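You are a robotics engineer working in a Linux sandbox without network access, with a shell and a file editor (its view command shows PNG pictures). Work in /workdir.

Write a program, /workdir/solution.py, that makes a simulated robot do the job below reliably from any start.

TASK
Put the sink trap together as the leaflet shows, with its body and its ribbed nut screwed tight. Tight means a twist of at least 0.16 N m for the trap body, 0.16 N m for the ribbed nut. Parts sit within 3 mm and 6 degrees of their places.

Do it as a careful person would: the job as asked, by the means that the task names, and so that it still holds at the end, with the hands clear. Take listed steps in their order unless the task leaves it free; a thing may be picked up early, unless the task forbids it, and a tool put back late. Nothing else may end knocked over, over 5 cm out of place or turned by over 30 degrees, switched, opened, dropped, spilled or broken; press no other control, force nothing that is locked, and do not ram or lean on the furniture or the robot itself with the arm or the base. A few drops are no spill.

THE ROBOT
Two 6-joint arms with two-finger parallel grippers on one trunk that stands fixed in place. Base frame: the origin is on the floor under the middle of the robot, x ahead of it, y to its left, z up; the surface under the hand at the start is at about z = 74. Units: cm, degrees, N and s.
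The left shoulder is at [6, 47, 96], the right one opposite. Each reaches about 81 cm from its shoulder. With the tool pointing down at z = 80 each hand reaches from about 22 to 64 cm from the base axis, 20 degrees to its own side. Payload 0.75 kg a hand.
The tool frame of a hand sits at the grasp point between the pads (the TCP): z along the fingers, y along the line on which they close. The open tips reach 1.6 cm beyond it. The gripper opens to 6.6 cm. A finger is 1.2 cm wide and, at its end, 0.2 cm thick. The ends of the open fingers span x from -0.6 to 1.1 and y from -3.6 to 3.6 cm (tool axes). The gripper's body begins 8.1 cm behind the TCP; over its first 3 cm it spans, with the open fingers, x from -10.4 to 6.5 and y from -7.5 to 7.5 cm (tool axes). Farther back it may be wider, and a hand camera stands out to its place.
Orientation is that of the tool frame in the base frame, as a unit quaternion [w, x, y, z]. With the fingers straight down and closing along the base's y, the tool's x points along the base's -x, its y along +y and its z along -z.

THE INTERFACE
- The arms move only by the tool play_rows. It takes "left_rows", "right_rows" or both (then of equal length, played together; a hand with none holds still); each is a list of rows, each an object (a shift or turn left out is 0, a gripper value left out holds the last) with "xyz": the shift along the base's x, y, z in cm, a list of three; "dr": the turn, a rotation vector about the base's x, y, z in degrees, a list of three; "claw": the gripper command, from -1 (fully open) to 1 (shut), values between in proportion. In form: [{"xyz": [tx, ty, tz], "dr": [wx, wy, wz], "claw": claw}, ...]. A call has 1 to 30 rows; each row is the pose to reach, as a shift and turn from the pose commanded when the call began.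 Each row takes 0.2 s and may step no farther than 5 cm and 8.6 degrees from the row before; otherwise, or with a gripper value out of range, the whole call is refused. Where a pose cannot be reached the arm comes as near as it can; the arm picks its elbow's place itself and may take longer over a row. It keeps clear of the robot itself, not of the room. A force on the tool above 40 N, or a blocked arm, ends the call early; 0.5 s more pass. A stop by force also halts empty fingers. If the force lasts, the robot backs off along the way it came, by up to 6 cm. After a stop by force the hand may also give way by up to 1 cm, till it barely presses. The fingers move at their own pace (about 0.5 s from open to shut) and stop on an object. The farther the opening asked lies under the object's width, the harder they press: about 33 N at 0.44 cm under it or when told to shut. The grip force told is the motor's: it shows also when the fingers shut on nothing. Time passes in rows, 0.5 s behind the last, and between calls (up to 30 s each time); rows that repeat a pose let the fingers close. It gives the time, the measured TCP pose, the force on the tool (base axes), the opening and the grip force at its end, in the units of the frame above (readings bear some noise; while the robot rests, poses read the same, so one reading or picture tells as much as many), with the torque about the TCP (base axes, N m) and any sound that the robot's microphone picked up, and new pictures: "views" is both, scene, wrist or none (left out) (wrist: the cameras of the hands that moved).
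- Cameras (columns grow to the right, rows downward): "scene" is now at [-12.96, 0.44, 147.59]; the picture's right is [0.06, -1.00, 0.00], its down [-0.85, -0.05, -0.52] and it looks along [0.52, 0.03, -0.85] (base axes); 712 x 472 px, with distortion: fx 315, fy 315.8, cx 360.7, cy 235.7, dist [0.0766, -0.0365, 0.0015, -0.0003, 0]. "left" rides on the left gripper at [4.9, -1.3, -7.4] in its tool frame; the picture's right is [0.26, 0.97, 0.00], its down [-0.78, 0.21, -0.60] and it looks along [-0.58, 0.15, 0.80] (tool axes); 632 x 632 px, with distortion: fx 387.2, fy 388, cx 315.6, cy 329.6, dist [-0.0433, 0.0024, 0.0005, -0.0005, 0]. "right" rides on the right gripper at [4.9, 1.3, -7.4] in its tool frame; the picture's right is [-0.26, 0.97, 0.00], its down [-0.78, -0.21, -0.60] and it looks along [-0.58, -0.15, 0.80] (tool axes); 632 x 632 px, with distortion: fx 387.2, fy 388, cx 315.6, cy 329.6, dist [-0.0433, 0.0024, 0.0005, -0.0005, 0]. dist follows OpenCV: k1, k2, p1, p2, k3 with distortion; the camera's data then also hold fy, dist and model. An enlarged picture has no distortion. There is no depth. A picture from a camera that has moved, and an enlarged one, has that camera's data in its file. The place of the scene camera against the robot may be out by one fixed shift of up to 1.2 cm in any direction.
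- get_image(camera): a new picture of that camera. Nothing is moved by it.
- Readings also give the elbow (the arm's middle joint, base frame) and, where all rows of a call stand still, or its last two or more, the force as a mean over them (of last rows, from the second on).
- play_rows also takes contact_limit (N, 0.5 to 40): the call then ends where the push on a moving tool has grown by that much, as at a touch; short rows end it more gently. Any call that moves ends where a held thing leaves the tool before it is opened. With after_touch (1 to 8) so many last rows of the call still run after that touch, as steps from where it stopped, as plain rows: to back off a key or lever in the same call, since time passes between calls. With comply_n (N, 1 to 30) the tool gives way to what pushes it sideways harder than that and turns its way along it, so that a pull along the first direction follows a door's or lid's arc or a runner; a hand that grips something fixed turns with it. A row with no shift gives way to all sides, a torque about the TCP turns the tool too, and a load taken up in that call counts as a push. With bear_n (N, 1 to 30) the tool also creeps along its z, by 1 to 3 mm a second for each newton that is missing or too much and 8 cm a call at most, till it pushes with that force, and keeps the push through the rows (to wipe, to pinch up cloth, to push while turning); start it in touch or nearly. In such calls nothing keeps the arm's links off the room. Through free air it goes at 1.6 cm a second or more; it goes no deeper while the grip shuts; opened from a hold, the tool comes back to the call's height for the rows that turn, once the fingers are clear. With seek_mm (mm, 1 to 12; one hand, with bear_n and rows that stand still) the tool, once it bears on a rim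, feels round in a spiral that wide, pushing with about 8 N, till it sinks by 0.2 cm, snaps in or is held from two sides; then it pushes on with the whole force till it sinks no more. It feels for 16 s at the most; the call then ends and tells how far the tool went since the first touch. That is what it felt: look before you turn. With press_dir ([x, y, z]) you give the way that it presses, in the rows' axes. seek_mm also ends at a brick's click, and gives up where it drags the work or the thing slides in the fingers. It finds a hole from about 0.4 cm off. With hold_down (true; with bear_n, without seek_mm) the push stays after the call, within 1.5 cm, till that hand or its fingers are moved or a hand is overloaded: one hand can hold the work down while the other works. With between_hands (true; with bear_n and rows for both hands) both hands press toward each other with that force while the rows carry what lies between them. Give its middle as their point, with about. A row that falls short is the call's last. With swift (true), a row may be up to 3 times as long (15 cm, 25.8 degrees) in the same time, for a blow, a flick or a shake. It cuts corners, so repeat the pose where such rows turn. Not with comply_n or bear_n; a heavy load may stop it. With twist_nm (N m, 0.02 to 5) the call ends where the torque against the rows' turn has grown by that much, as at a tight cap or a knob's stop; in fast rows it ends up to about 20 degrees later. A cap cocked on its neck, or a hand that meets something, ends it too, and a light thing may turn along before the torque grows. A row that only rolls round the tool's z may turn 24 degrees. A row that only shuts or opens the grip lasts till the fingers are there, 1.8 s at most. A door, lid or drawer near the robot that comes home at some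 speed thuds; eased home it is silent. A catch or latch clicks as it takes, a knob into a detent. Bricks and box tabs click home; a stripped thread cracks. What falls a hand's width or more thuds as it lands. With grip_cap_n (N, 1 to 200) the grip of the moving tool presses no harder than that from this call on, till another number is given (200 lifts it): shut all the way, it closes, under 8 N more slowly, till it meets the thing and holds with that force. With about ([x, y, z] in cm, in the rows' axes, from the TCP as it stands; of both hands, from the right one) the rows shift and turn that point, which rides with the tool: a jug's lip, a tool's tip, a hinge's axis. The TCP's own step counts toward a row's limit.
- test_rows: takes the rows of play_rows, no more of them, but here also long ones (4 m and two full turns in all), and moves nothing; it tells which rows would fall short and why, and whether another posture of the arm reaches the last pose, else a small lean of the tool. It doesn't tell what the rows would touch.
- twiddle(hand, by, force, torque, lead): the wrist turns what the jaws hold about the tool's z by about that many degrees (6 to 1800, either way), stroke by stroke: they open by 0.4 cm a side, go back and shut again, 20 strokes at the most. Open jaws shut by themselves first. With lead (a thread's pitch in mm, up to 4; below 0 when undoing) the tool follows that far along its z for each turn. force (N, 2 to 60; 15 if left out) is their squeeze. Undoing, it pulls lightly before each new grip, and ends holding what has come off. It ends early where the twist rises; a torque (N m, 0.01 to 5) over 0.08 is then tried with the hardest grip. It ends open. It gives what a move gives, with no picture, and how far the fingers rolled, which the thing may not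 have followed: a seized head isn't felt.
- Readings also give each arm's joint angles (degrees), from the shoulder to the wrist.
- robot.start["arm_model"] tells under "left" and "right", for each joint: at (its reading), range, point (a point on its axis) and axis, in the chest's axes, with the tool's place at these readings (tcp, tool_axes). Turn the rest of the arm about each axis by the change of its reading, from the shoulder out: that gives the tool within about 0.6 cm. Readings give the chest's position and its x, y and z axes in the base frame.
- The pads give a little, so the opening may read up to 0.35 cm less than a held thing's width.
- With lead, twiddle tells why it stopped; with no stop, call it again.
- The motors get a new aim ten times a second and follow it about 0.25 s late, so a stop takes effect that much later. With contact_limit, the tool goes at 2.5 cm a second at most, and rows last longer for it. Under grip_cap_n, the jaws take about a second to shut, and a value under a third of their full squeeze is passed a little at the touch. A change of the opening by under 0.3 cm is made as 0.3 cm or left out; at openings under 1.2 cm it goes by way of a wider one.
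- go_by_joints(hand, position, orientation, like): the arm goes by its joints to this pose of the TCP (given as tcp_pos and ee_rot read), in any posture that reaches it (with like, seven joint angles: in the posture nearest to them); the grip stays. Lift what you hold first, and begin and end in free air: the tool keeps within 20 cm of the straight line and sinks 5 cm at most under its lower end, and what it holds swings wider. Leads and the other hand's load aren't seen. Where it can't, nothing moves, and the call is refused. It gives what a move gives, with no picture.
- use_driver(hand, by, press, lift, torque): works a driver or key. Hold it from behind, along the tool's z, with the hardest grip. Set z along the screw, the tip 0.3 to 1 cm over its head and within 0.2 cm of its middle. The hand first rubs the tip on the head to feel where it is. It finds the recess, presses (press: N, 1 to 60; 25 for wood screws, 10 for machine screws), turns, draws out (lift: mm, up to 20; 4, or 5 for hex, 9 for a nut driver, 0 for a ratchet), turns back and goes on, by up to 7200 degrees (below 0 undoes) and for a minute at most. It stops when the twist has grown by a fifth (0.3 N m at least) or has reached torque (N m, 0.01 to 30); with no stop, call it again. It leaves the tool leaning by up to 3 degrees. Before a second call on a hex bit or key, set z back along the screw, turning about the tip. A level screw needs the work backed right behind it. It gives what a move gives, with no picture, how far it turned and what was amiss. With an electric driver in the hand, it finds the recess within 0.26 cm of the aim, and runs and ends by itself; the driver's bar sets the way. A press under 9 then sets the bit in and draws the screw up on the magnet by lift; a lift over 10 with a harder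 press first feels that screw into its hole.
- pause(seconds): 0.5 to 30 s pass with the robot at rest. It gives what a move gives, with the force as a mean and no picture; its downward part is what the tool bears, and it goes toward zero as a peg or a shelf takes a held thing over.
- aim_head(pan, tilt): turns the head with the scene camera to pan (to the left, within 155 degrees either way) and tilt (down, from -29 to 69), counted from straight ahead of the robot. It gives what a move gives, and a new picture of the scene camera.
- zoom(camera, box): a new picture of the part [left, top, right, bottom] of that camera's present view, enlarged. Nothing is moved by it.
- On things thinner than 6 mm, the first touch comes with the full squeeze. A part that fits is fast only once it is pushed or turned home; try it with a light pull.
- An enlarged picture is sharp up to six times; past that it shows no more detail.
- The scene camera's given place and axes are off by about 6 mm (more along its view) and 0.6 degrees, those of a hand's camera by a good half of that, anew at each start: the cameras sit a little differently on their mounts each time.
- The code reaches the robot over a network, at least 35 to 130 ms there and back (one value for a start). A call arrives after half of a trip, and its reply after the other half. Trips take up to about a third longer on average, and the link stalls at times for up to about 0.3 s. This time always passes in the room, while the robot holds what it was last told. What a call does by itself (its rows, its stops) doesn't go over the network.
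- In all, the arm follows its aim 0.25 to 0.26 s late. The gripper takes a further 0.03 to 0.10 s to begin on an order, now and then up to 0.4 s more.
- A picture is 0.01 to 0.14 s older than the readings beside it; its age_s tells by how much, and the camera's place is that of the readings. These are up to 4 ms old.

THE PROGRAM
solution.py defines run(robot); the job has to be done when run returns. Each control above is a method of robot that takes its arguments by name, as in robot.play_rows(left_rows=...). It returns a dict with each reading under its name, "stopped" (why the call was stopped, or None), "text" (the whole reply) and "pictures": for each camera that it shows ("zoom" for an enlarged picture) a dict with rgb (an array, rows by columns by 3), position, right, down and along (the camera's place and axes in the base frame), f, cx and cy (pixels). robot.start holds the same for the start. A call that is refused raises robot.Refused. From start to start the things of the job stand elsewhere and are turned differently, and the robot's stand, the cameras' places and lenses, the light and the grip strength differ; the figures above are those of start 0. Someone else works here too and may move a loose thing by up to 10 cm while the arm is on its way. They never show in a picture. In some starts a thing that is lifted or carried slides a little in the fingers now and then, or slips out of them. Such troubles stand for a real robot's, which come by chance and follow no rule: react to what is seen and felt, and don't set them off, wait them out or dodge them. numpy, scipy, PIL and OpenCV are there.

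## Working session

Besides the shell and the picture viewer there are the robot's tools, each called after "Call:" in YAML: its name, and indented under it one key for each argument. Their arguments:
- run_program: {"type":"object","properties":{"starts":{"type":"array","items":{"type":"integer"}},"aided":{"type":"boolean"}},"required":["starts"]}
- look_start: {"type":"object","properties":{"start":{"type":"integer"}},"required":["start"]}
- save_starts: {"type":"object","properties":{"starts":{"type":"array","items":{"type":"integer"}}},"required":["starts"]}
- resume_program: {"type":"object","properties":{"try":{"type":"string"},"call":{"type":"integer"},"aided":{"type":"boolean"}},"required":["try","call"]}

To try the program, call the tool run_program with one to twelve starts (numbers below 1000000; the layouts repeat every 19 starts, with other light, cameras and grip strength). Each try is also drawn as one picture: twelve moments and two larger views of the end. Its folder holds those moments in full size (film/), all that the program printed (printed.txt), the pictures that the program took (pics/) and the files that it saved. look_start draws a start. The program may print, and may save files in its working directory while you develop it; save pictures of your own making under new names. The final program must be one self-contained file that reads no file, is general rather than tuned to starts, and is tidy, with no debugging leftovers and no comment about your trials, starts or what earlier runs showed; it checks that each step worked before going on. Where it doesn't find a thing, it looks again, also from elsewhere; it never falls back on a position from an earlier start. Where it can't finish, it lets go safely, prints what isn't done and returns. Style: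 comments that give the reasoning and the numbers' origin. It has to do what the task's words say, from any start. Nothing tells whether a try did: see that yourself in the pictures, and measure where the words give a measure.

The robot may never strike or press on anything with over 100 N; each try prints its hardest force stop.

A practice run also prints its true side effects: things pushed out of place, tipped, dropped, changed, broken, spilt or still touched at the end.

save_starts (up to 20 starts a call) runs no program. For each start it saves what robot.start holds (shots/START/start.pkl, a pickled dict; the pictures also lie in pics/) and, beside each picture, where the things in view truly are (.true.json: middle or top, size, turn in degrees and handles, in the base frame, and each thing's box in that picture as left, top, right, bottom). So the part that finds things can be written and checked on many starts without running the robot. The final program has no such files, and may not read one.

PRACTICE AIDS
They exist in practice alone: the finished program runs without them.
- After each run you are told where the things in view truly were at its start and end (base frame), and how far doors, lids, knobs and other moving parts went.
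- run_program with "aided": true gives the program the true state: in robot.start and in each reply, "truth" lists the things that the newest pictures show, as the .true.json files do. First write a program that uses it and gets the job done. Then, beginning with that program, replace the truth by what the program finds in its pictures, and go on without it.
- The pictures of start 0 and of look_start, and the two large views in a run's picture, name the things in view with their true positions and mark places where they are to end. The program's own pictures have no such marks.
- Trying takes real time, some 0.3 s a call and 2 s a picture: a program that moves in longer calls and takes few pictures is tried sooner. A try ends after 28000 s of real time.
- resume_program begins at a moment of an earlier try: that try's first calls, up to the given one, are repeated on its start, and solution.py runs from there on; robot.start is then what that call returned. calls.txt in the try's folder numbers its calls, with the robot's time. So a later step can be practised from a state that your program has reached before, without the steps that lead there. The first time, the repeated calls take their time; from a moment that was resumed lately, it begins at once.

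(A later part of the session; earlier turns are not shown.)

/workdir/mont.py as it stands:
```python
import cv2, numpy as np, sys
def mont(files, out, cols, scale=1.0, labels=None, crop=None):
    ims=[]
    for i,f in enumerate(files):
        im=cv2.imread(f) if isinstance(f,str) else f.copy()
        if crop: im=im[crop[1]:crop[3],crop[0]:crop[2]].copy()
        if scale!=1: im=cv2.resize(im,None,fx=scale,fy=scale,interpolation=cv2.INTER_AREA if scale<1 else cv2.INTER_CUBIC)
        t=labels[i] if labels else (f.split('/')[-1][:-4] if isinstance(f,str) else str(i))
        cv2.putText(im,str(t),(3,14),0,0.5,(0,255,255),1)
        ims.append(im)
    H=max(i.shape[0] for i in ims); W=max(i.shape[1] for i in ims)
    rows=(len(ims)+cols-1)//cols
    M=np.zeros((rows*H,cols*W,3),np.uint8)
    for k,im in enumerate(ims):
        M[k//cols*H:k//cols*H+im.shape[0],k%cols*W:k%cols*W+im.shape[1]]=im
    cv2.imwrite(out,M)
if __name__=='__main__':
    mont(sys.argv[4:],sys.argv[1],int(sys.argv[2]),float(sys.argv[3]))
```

View /workdir/v/m1.png

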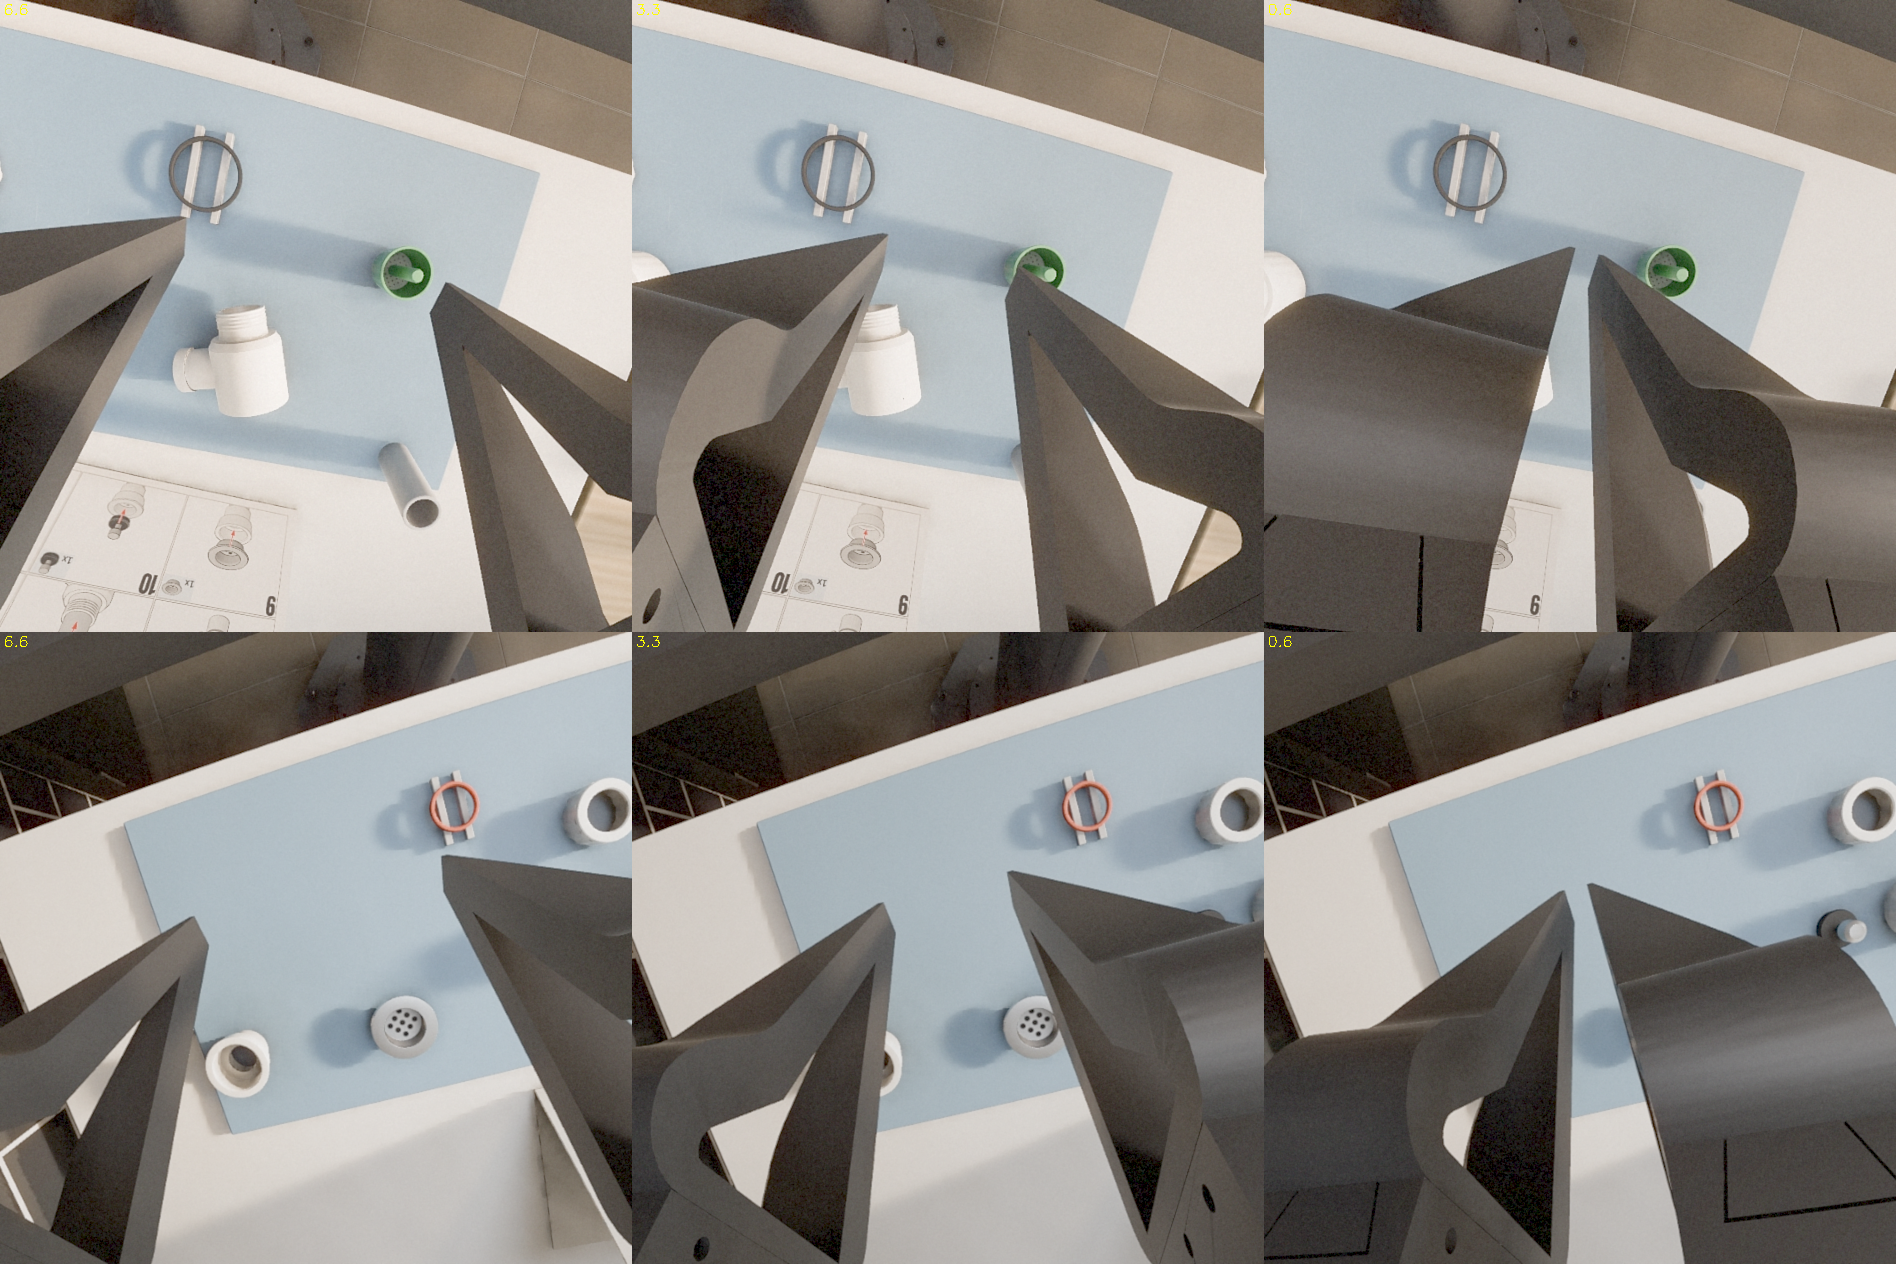

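View /workdir/v/m2.png

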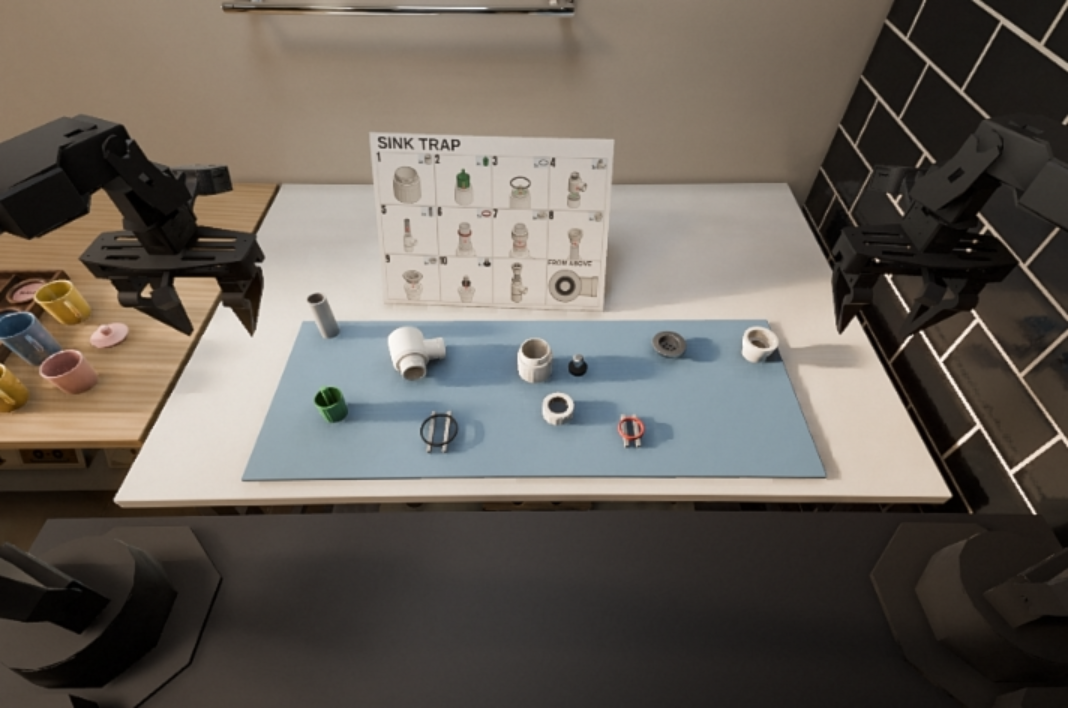

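```bash
cd /workdir && ls && cat src/a_geom.py src/b_shapes.py
```

```text
dev.py
lib0.py
mont.py
pics
poses.pkl
prof.py
runs
shots
solution.py
src
start0
t1.py
t2.py
t3.py
t4.py
v
import cv2
import numpy as np
from scipy.spatial.transform import Rotation

# ------------------------------------------------------------------------------------------
# Geometry.  Lengths are in cm, angles in degrees, poses are 4 x 4 matrices in the base frame.
# ------------------------------------------------------------------------------------------
UP = np.array([0.0, 0.0, 1.0])
DOWN = np.diag([-1.0, 1.0, -1.0])       # the tool's axes with the fingers straight down


def turn(vector):
    """The rotation matrix of a rotation vector in degrees."""
    return cv2.Rodrigues(np.radians(np.array(vector, float)))[0]


def turn_of(matrix):
    """The rotation vector, in degrees, of a rotation matrix."""
    return np.degrees(Rotation.from_matrix(matrix).as_rotvec())


def yaw(angle):
    return turn([0, 0, angle])


def pitch(angle):
    return turn([0, angle, 0])


def pose(place=(0, 0, 0), axes=None):
    result = np.eye(4)
    result[:3, 3] = place
    if axes is not None:
        result[:3, :3] = axes
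    return result


def inverse(frame):
    return pose(-frame[:3, :3].T @ frame[:3, 3], frame[:3, :3].T)


def apply(frame, points):
    return np.asarray(points, float) @ frame[:3, :3].T + frame[:3, 3]


def about(point, vector, shift=(0, 0, 0)):
    """The motion that turns about a point and then shifts."""
    axes = turn(vector)
    return pose(np.asarray(point) - axes @ point + shift, axes)


def length(vector):
    return float(np.linalg.norm(vector))


def unit(vector):
    return np.asarray(vector, float) / max(length(vector), 1e-12)


def swing(start, end):
    """The shortest rotation vector that takes one direction into another."""
    normal = np.cross(start, end)
    return unit(normal) * np.degrees(np.arctan2(length(normal), np.dot(start, end)))


def lean(frame):
    """By how many degrees a frame's z leans from the vertical."""
    return length(swing(frame[:3, 2], UP))


def bearing(vector):
    return float(np.degrees(np.arctan2(vector[1], vector[0])))


def heading(angle):
    return np.array([np.cos(np.radians(angle)), np.sin(np.radians(angle)), 0.0])


def wrap(angle):
    return (angle + 180.0) % 360.0 - 180.0


# ------------------------------------------------------------------------------------------
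# The parts.  Each is made of turned solids, given by their section (radius, height).
# ------------------------------------------------------------------------------------------
class Lathe:
    """A solid of revolution about its z; the section runs anticlockwise round the material."""

    def __init__(self, section, frame=None, faint=()):
        self.frame = np.eye(4) if frame is None else frame
        self.start = np.array(section, float)
        self.end = np.roll(self.start, -1, 0)
        along = self.end - self.start
        self.normal = along[:, ::-1] * [1, -1] / np.linalg.norm(along, axis=1)[:, None]
        self.faint = faint          # corners that show no line unless they are the silhouette
        self.radius, (self.low, self.high) = self.start[:, 0].max(), np.sort(self.start[:, 1])[[0, -1]]

    def edges(self, eye, step):
        """Points, tangents and weights of the rims and silhouettes as seen from eye."""
        away, side = np.hypot(eye[0], eye[1]), np.arctan2(eye[1], eye[0])
        points, tangents, weights = [], [], []
        for i, ((r, z), (r2, z2), normal) in enumerate(zip(self.start, self.end, self.normal)):
            if r > 0.05:
                angle = side + np.linspace(0, 2 * np.pi, int(2 * np.pi * r / step) + 8, endpoint=False)
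                facing = [n[0] * (away * np.cos(angle - side) - r) + n[1] * (eye[2] - z) > 0
                          for n in (self.normal[i - 1], normal)]
                sharp = self.normal[i - 1] @ normal < 0.9 and i not in self.faint
                weight = np.where(facing[0] ^ facing[1], 1.0, 0.6 * (facing[0] & sharp))
                angle, weight = angle[weight > 0], weight[weight > 0]
                cos, sin = np.cos(angle), np.sin(angle)
                points.append(np.stack([r * cos, r * sin, np.full(len(cos), z)], 1))
                tangents.append(np.stack([-sin, cos, 0 * cos], 1))
                weights.append(weight)
            if normal[0] > 0.2:
                cos = (r - normal[1] * (eye[2] - z) / normal[0]) / max(away, 1e-6)
                size = np.hypot(r2 - r, z2 - z)
                count = int(round(size / step))
                for angle in (side + np.arccos(cos) * np.array([-1, 1]) if abs(cos) < 1 and count else ()):
                    a, b = (np.array([q * np.cos(angle), q * np.sin(angle), h]) for q, h in ((r, z), (r2, z2)))
                    points.append(a + (np.arange(count)[:, None] + 0.5) / count * (b - a))
                    tangents.append(np.tile((b - a) / size, (count, 1)))
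                    weights.append(np.ones(count))
        return np.concatenate(points), np.concatenate(tangents), np.concatenate(weights)

    def hides(self, eye, points):
        """Which points have this solid between themselves and the eye."""
        ray = eye - points
        ray /= np.linalg.norm(ray, axis=1)[:, None]
        # The solid is taken 0.1 mm thinner, so that it doesn't hide its own silhouette.
        (r0, z0), (r1, z1) = (self.start - 0.01 * self.normal).T, (self.end - 0.01 * self.normal).T
        p2 = (points[:, :2] ** 2).sum(1)[:, None]
        pd = (points[:, :2] * ray[:, :2]).sum(1)[:, None]
        d2 = (ray[:, :2] ** 2).sum(1)[:, None]
        pz, dz = points[:, 2:], ray[:, 2:]
        flat = np.abs(z1 - z0) < 1e-6
        with np.errstate(all="ignore"):
            t = (z0[flat] - pz) / dz
            radius = np.sqrt(p2 + 2 * t * pd + t * t * d2)
            hidden = ((t > 0.04) & ((radius - r0[flat]) * (radius - r1[flat]) < 0)).any(1)
            r0, z0, r1, z1 = r0[~flat], z0[~flat], r1[~flat], z1[~flat]
            slope = (r1 - r0) / (z1 - z0)
            here, grows = r0 + slope * (pz - z0), slope * dz
            a, b, c = d2 - grows ** 2, pd - here * grows, p2 - here ** 2
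            root = np.sqrt(b * b - a * c)
            for t in ((-b - root) / a, (-b + root) / a):
                z = pz + t * dz
                hidden |= ((t > 0.04) & ((z - z0) * (z - z1) < 0)).any(1)
        return hidden


class Shape:
    def __init__(self, name, *solids):
        self.name, self.solids = name, solids
        self.radius, self.height = solids[0].radius, solids[0].high
        self.middle = np.array([0, 0, self.height / 2])


# The sections were measured by fitting them to enlarged pictures of each part.
OUTLET_HEIGHT, OUTLET_REACH = 3.2, 5.8
BOWL = Shape("bowl", Lathe([(0, 0), (2.77, 0), (2.9, 0.18), (2.9, 4.2), (2.5, 4.2), (2.5, 5.4),
                            (2.4, 5.6), (2.2, 5.6), (2.2, 0.35), (0, 0.35)], faint=(4, 5, 8)))
BASKET = Shape("basket", Lathe([(0, 0), (1.88, 0), (2.1, 4.3), (1.9, 4.3), (1.7, 0.25), (0.5, 0.25),
                                (0.5, 6.7), (0.36, 6.8), (0, 6.8)], faint=(4, 5)))
SEAL = Shape("seal", Lathe([(2.63, 0), (2.84, 0), (2.9, 0.07), (2.9, 0.32), (2.84, 0.4), (2.63, 0.4),
                            (2.56, 0.32), (2.56, 0.07)], faint=range(8)))
BODY = Shape("body", Lathe([(2.66, 0), (2.95, 0), (2.95, 5.2), (2.6, 5.8), (1.97, 5.8), (1.97, 7.94),
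                            (1.92, 8), (1.65, 8), (1.65, 5.25), (2.66, 5.25)], faint=(5, 8, 9)),
             Lathe([(1.54, 2.7), (1.7, 2.7), (1.7, 4.8), (1.85, 4.8), (1.85, OUTLET_REACH),
                    (1.54, OUTLET_REACH)], pose([0, 0, OUTLET_HEIGHT], pitch(90)), faint=(0, 1, 2)))
PIPE = Shape("pipe", Lathe([(1.3, 0), (1.6, 0), (1.6, 8.5), (1.3, 8.5)]))
WASHER = Shape("washer", Lathe([(1.72, 0), (1.9, 0), (1.95, 0.08), (1.95, 0.5), (1.9, 0.6), (1.72, 0.6),
                                (1.64, 0.5), (1.64, 0.08)], faint=range(8)))
NUT = Shape("nut", Lathe([(2.1, 0), (2.46, 0), (2.46, 2.2), (1.66, 2.2), (1.66, 1.92), (2.1, 1.92)]))
SOCKET = Shape("socket", Lathe([(1.7, 0), (2, 0), (2, 2.08), (2.5, 2.08), (2.8, 4), (2.22, 4), (2.1, 3.85),
                                (2.1, 2.1), (1.3, 2.1), (1.3, 1.8), (1.7, 1.8)], faint=(6,)))
GRID = Shape("grid", Lathe([(0, 0), (2, 0), (2, 1.5), (3, 1.5), (3, 1.68), (1.87, 1.8), (1.75, 1.62),
                            (1.75, 0.25), (0, 0.25)]))
STOPPER = Shape("stopper", Lathe([(0, 0), (1.55, 0), (1.7, 0.8), (1.6, 1), (0.45, 1), (0.45, 1.9),
                                  (0.9, 2.18), (0.9, 3.1), (0.6, 3.3), (0, 3.3)], faint=(2, 4)))
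PARTS = (BOWL, BASKET, SEAL, BODY, PIPE, WASHER, NUT, SOCKET, GRID, STOPPER)     # the leaflet's order
```

```bash
cd /workdir && cat src/c_vision.py && cat dev.py && cat lib0.py
```

```text
# ------------------------------------------------------------------------------------------
# Seeing: the outlines of known shapes are fitted to the edges of pictures.
# ------------------------------------------------------------------------------------------
class View:
    """One picture, its camera and its edges."""

    def __init__(self, picture):
        self.rgb = np.ascontiguousarray(picture["rgb"])
        self.height, self.width = self.rgb.shape[:2]
        axes = np.array([picture["right"], picture["down"], picture["along"]], float).T
        self.read = pose(picture["position"], Rotation.from_matrix(axes).as_matrix())
        self.pose = self.read.copy()
        self.focal = np.array([picture["f"], picture.get("fy") or picture["f"]], float)
        self.centre = np.array([picture["cx"], picture["cy"]], float)
        self.dist = np.array(picture.get("dist", np.zeros(5)), float)
        self.blind = None                   # a mask of what the robot's own fingers cover
        self._edges = {}

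    @property
    def place(self):
        return self.pose[:3, 3]

    def project(self, points):
        local = (np.atleast_2d(points) - self.place) @ self.pose[:3, :3]
        x, y = (local[:, :2] / np.maximum(local[:, 2:], 0.3)).T
        k1, k2, p1, p2, k3 = self.dist
        r2 = np.minimum(x * x + y * y, 2.5)     # the lens model folds back far outside the picture
        radial = 1 + r2 * (k1 + r2 * (k2 + r2 * k3))
        bent = np.stack([x * radial + 2 * p1 * x * y + p2 * (r2 + 2 * x * x),
                         y * radial + p1 * (r2 + 2 * y * y) + 2 * p2 * x * y], 1)
        return bent * self.focal + self.centre

    def rays(self, pixels):
        flat = (np.atleast_2d(pixels) - self.centre) / self.focal
        flat = cv2.undistortPoints(flat.reshape(-1, 1, 2), np.eye(3), self.dist).reshape(-1, 2)
        return np.c_[flat, np.ones(len(flat))] @ self.pose[:3, :3].T

    def on_level(self, pixels, level):
        rays = self.rays(pixels)
        return self.place + rays * ((level - self.place[2]) / rays[:, 2:])

    def scale(self, point):
        """Pixels per cm at a point."""
        return self.focal[0] / max((point - self.place) @ self.pose[:3, 2], 1.0)

    def shows(self, pixels, margin=3):
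        inside = np.all((pixels > margin) & (pixels < [self.width - 1 - margin,
                                                       self.height - 1 - margin]), 1)
        if self.blind is not None:
            columns, rows = pixels[inside].astype(int).T
            inside[inside] = ~self.blind[rows, columns]
        return inside

    def edges(self, shrink=1):
        """The colour gradient's tensor (xx, xy, yy), in units of the picture's own grain."""
        if shrink not in self._edges:
            # The logarithm makes an edge in the shade count like one in the light.
            image = np.log(self.rgb.astype(np.float32) + 30)
            if shrink > 1:
                image = cv2.GaussianBlur(image, (0, 0), 0.4 * shrink)[::shrink, ::shrink]
            image = cv2.GaussianBlur(image, (0, 0), 0.9)
            dx, dy = cv2.Sobel(image, -1, 1, 0, scale=1 / 8), cv2.Sobel(image, -1, 0, 1, scale=1 / 8)
            tensor = np.stack([(dx * dx).mean(2), (dx * dy).mean(2), (dy * dy).mean(2)], 2)
            grain = max(3.0 * np.sqrt(np.median(tensor[..., 0] + tensor[..., 2])), 0.012)
            self._edges[shrink] = tensor / np.float32(grain ** 2)
        return self._edges[shrink]


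def edge_strength(tensor, nx, ny):
    """The gradient across a line with this normal, less what runs along it (clutter has both)."""
    xx, xy, yy = tensor[..., 0], tensor[..., 1], tensor[..., 2]
    across = np.maximum(nx * nx * xx + 2 * nx * ny * xy + ny * ny * yy, 0)
    return np.maximum(np.sqrt(across) - 1.5 * np.sqrt(np.maximum(xx + yy - across, 0)), 0)


def saturate(strength):
    return strength ** 2 / (strength ** 2 + 1)


class Thing:
    """A shape at a pose, with how far off that pose may be (cm, degrees of lean, of spin)."""

    def __init__(self, shape, at, off=(1.0, 5.0, 5.0), members=()):
        self.pose = at.copy()
        self.off = off
        self.members = [(shape, np.eye(4))] + list(members)     # shapes that move as one
        self.shape = shape
        self.match = 0.0
        self.seen = 0.0

    @property
    def middle(self):
        return apply(self.pose, self.shape.middle)

    def solids(self):
        return [(solid, self.pose @ at @ solid.frame) for shape, at in self.members
                for solid in shape.solids]

    def outline(self, view, others=(), spacing=7.0):
        """Visible edge points: in space, in the picture, their normals there, their weights."""
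        step = max(spacing / view.scale(self.middle), 0.08)
        solids = self.solids()
        found = []
        for solid, at in solids:
            points, tangents, weights = solid.edges(apply(inverse(at), view.place), step)
            found.append((apply(at, points), tangents @ at[:3, :3].T, weights))
        points, tangents, weights = (np.concatenate(column) for column in zip(*found))
        keep = view.shows(view.project(points)) & ((points - view.place) @ view.pose[:3, 2] > 1)
        for solid, at in solids + [s for other in others if other is not self for s in other.solids()]:
            back = inverse(at)
            keep[keep] = ~solid.hides(apply(back, view.place), apply(back, points[keep]))
        points, tangents, weights = points[keep], tangents[keep], weights[keep]
        pixels = view.project(points)
        along = view.project(points + 0.01 * tangents) - pixels
        size = np.maximum(np.linalg.norm(along, axis=1), 1e-9)
        normals = np.stack([-along[:, 1], along[:, 0]], 1) / size[:, None]
        # Points that crowd in the picture, where an edge runs away from the camera, count less.
        weights = weights * np.minimum(size / (0.01 * view.scale(self.middle)), 1.0) * step
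        return points, pixels, normals, weights


def nearest_edges(view, pixels, normals, reach):
    """For each point the offset along its normal to the likeliest edge, and how clear that is."""
    shrink = 1 if reach < 7 else 2 if reach < 16 else 4
    half = int(np.ceil(2.2 * reach / shrink)) + 1
    offsets = np.arange(-half, half + 1, dtype=np.float32)
    tensor = 0
    for slide in (-1.5, 0, 1.5):        # three parallel probes average out the grain
        start = pixels / shrink + slide * normals[:, ::-1] * [1, -1]
        grid = (start[:, None] + offsets[None, :, None] * normals[:, None]).astype(np.float32)
        tensor = tensor + cv2.remap(view.edges(shrink), grid, None, cv2.INTER_LINEAR) / 3
    strength = edge_strength(tensor, normals[:, :1], normals[:, 1:])
    before, here, after = strength[:, :-2], strength[:, 1:-1], strength[:, 2:]
    fine = np.clip(0.5 * (before - after) / np.minimum(before - 2 * here + after, -1e-6), -0.5, 0.5)
    where = (offsets[1:-1] + fine) * shrink
    merit = ((here >= before) & (here > after)) * saturate(here) * np.exp(-0.5 * (where / reach) ** 2)
    best = np.argmax(merit * (1 + here) ** 0.25, 1)
    rows = np.arange(len(best))
    return where[rows, best], merit[rows, best]


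def slide_search(view, thing, others, reach, count=3):
    """The best shifts across the view, up to reach cm, that lay the outline on edges."""
    scale = view.scale(thing.middle)
    shrink = int(max(1, round(scale * 0.07)))       # 0.7 mm a pixel resolves the thinnest rims
    _, pixels, normals, weights = thing.outline(view, others, spacing=4.0 * shrink)
    if len(pixels) < 8:
        return []
    span = int(np.ceil(reach * scale / shrink))
    key = ("layers", shrink, span)
    if key not in view._edges:
        layers = []
        for angle in np.arange(12) * np.pi / 12:
            layer = saturate(edge_strength(view.edges(shrink), np.cos(angle), np.sin(angle)))
            layers.append(np.pad(cv2.GaussianBlur(layer.astype(np.float32), (0, 0), 0.8), span + 1))
        view._edges[key] = layers
    layers = view._edges[key]
    bins = np.round(np.arctan2(normals[:, 1], normals[:, 0]) / (np.pi / 12)).astype(int) % 12
    total = np.zeros((2 * span + 1, 2 * span + 1), np.float32)
    for (u, v), k, weight in zip(np.round(pixels / shrink).astype(int) + 1, bins, weights):
        total += np.float32(weight) * layers[k][v:v + 2 * span + 1, u:u + 2 * span + 1]
    total /= weights.sum()
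    peaks = np.argwhere(total >= cv2.dilate(total, np.ones((5, 5))))
    peaks = sorted(peaks, key=lambda peak: -total[tuple(peak)])[:count]
    middle = view.project(thing.middle)[0]
    distance = length(thing.middle - view.place)
    result = []
    for row, column in peaks:
        ray = unit(view.rays(middle + np.array([column - span, row - span]) * shrink)[0])
        # The view is turned, not shifted, onto the edges: that keeps the outline's shape.
        result.append((float(total[row, column]),
                       about(view.place, swing((thing.middle - view.place) / distance, ray))))
    return result


def settle(views, things, others=(), reaches=(0.2, 0.12, 0.07, 0.04, 0.03), expected=None):
    """Gauss-Newton steps that pull the things' outlines onto the edges within reach (cm)."""
    everything = list(things) + list(others)
    for thing, prior in zip(things, expected or [thing.pose.copy() for thing in things]):
        for reach in reaches:
            middle = thing.middle
            rows, misses, weights = [], [], []
            for view in views:
                points, pixels, normals, weight = thing.outline(view, everything)
                if len(points) < 6:
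                    continue
                scale = view.scale(middle)
                miss, merit = nearest_edges(view, pixels, normals, max(reach * scale, 1.0))
                slope = np.stack([((view.project(points + 0.01 * axis) - pixels) * normals).sum(1)
                                  for axis in np.eye(3)], 1) / 0.01
                # An edge is good to about 0.1 mm plus half a pixel, anew along each cm of outline.
                noise = 0.01 * scale + 0.5
                rows.append(np.c_[slope, np.radians(np.cross(points - middle, slope))] / noise)
                misses.append(miss / noise)
                weights.append(weight * merit)
            if not rows:
                break
            rows, misses, weights = map(np.concatenate, (rows, misses, weights))
            axis = thing.pose[:3, 2]
            spin = np.outer(axis, axis)
            stiffness = np.zeros((6, 6))
            stiffness[:3, :3] = np.diag(np.ones(3) / np.square(thing.off[0]))
            stiffness[3:, 3:] = (np.eye(3) - spin) / thing.off[1] ** 2 + spin / thing.off[2] ** 2
            drift = np.r_[apply(prior, thing.shape.middle) - middle,
                          turn_of(prior[:3, :3] @ thing.pose[:3, :3].T)]
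            step, robust = np.zeros(6), weights
            for width in (4.0, 2.0, 1.2, 1.2):
                normal = rows.T @ (rows * robust[:, None]) + stiffness
                step = np.linalg.solve(normal, rows.T @ (robust * misses) + stiffness @ drift)
                robust = weights / (1 + ((misses - rows @ step) / (width * max(1, reach / 0.05))) ** 2)
            thing.pose = about(middle, step[3:], step[:3]) @ thing.pose
            thing.spread = np.linalg.inv(normal)
    for thing in things:
        grade(views, thing, everything)


def grade(views, thing, others=()):
    """The share of a thing's visible outline that lies on edges, and that outline's length."""
    hit = total = 0.0
    for view in views:
        _, pixels, normals, weights = thing.outline(view, others)
        if len(pixels):
            reach = 0.02 * view.scale(thing.middle) + 0.7
            hit += weights @ nearest_edges(view, pixels, normals, reach)[1]
            total += weights.sum()
    thing.match, thing.seen = hit / max(total, 1e-9), total
    return thing.match


def locate(view, thing, others=(), reach=1.5, guesses=None, tries=3):
    """Find a thing near where it is expected: slide each guess over the view, settle the best."""
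    prior = thing.pose.copy()
    if guesses is None:
        sight = unit(thing.middle - view.place)
        guesses = [pose(sight * d) @ prior for d in np.array([0, -0.5, 0.5]) * min(reach, 1.5)]
    found = []
    for guess in guesses:
        thing.pose = guess
        found += [(merit, move @ guess) for merit, move in slide_search(view, thing, others, reach)]
    best = (0.0, 0.0, prior)
    for _, start in sorted(found, key=lambda entry: -entry[0])[:tries]:
        thing.pose = start
        settle([view], [thing], others, expected=[prior])
        if thing.match > best[0]:
            best = (thing.match, thing.seen, thing.pose)
    thing.match, thing.seen, thing.pose = best
    return thing.match
import pickle,glob,json,sys,time
for f in ['a_geom','b_shapes','c_vision']: exec(open(f'/workdir/src/{f}.py').read())
np.set_printoptions(precision=2,suppress=True,linewidth=200)
from mont import mont
def draw(view,things,others=(),im=None,rot=False):
    im=view.rgb[:,:,::-1].copy() if im is None else im
    for t in things:
        _,px,n,w=t.outline(view,list(things)+list(others))
        if not len(px): continue
        m=nearest_edges(view,px,n,0.02*view.scale(t.middle)+0.7)[1]
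        for p,k in zip(px,m): cv2.circle(im,(int(p[0]*16),int(p[1]*16)),20,(0,255,0) if k>.4 else (0,0,255),-1,cv2.LINE_AA,4)
    return im
def loadpic(f):
    d=json.load(open(f[:-4]+'.json')); d['rgb']=cv2.imread(f)[:,:,::-1].copy(); return d
import numpy as np, cv2, pickle
from scipy.spatial.transform import Rotation as Rot
np.set_printoptions(precision=2,suppress=True,linewidth=200)
def q2R(q): return Rot.from_quat([q[1],q[2],q[3],q[0]]).as_matrix()
def rv(v): return Rot.from_rotvec(np.radians(v)).as_matrix()
def vr(R): return np.degrees(Rot.from_matrix(R).as_rotvec())
def Rz(a): return rv([0,0,a])
DOWN=np.diag([-1.,1,-1])
class Arm:
    def __init__(s,robot,side):
        s.r=robot; s.side=side; s.upd(robot.start)
    def upd(s,r):
        s.last=r; s.p=np.array(r[s.side+'_tcp_pos']); s.R=q2R(r[s.side+'_ee_rot']); s.q=np.array(r[s.side+'_joint angles'])
        s.f=np.array(r[s.side+'_force']); s.t=np.array(r[s.side+'_torque']); s.w=r[s.side+'_gripper_width']
        if r['stopped']: print('STOP',r['stopped'])
        return r
    def rows(s,rows,**kw): return s.upd(s.r.play_rows(**{s.side+'_rows':rows},**kw))
    def rel(s,d,w=(0,0,0),step=4.,hold=0,**kw):
        d=np.array(d,float); w=np.array(w,float)
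        n=int(max(1,np.ceil(np.linalg.norm(d)/step),np.ceil(np.linalg.norm(w)/8)))
        rows=[{'xyz':list(d*(i+1)/n),'dr':list(w*(i+1)/n)} for i in range(n)]
        return s.rows(rows+[rows[-1]]*hold,**kw)
    def go(s,p,R=None,**kw):
        R=s.R if R is None else R
        return s.rel(np.array(p,float)-s.p,vr(R@s.R.T),**kw)
    def claw(s,c,**kw): return s.rows([{'claw':c}],**kw)
def box_at(pic,P,half):
    d=np.array(P)-pic['position']; z=d@pic['along']
    u=pic['cx']+pic['f']*(d@pic['right'])/z; v=pic['cy']+pic['f']*(d@pic['down'])/z
    h=half*pic['f']/z
    H,W=pic['rgb'].shape[:2]
    return [int(max(0,u-h)),int(max(0,v-h)),int(min(W,u+h)),int(min(H,v+h))]
def truth(r,n):
    for t in r.get('truth',[]):
        if t['name'].endswith(n): return t
SH={'left':np.array([6,47,96.]),'right':np.array([6,-47,96.])}
UA,FA,HA,OFF=30.59,30.0,19.97,11.23
def ik(side,p,R):
    d=np.array(p)-HA*R[:,2]-SH[side]; az=np.degrees(np.arctan2(d[1],d[0]))
    c=(d@d-UA**2-FA**2)/(2*UA*FA)
    if c>1: return None
    g=np.arccos(c)
    q2=np.degrees(np.arctan2(np.hypot(d[0],d[1]),d[2])-np.arctan2(FA*np.sin(g),UA+FA*np.cos(g)))-OFF
    q4=np.degrees(g)+OFF
    M=(Rz(az)@rv([0,q2+q4,0])).T@R
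    a,b,c=Rot.from_matrix(M).as_euler('ZYZ',degrees=True)
    return np.array([az,q2,q4,a,b,c])
def fk(side,t):
    A=Rz(t[0]); F=A@rv([0,t[1]+t[2],0]); R=F@Rz(t[3])@rv([0,t[4],0])@Rz(t[5])
    return SH[side]+UA*(A@rv([0,t[1]+OFF,0]))[:,2]+FA*F[:,2]+HA*R[:,2],R
def theta(side,q):
    s=-1 if side=='left' else 1
    return np.array([s*q[0],q[1],q[3],s*q[4],q[5],s*q[6]])
CAM={'left':(np.array([4.9,-1.3,-7.4]),np.array([-.58,.15,.8])),'right':(np.array([4.9,1.3,-7.4]),np.array([-.58,-.15,.8]))}
```

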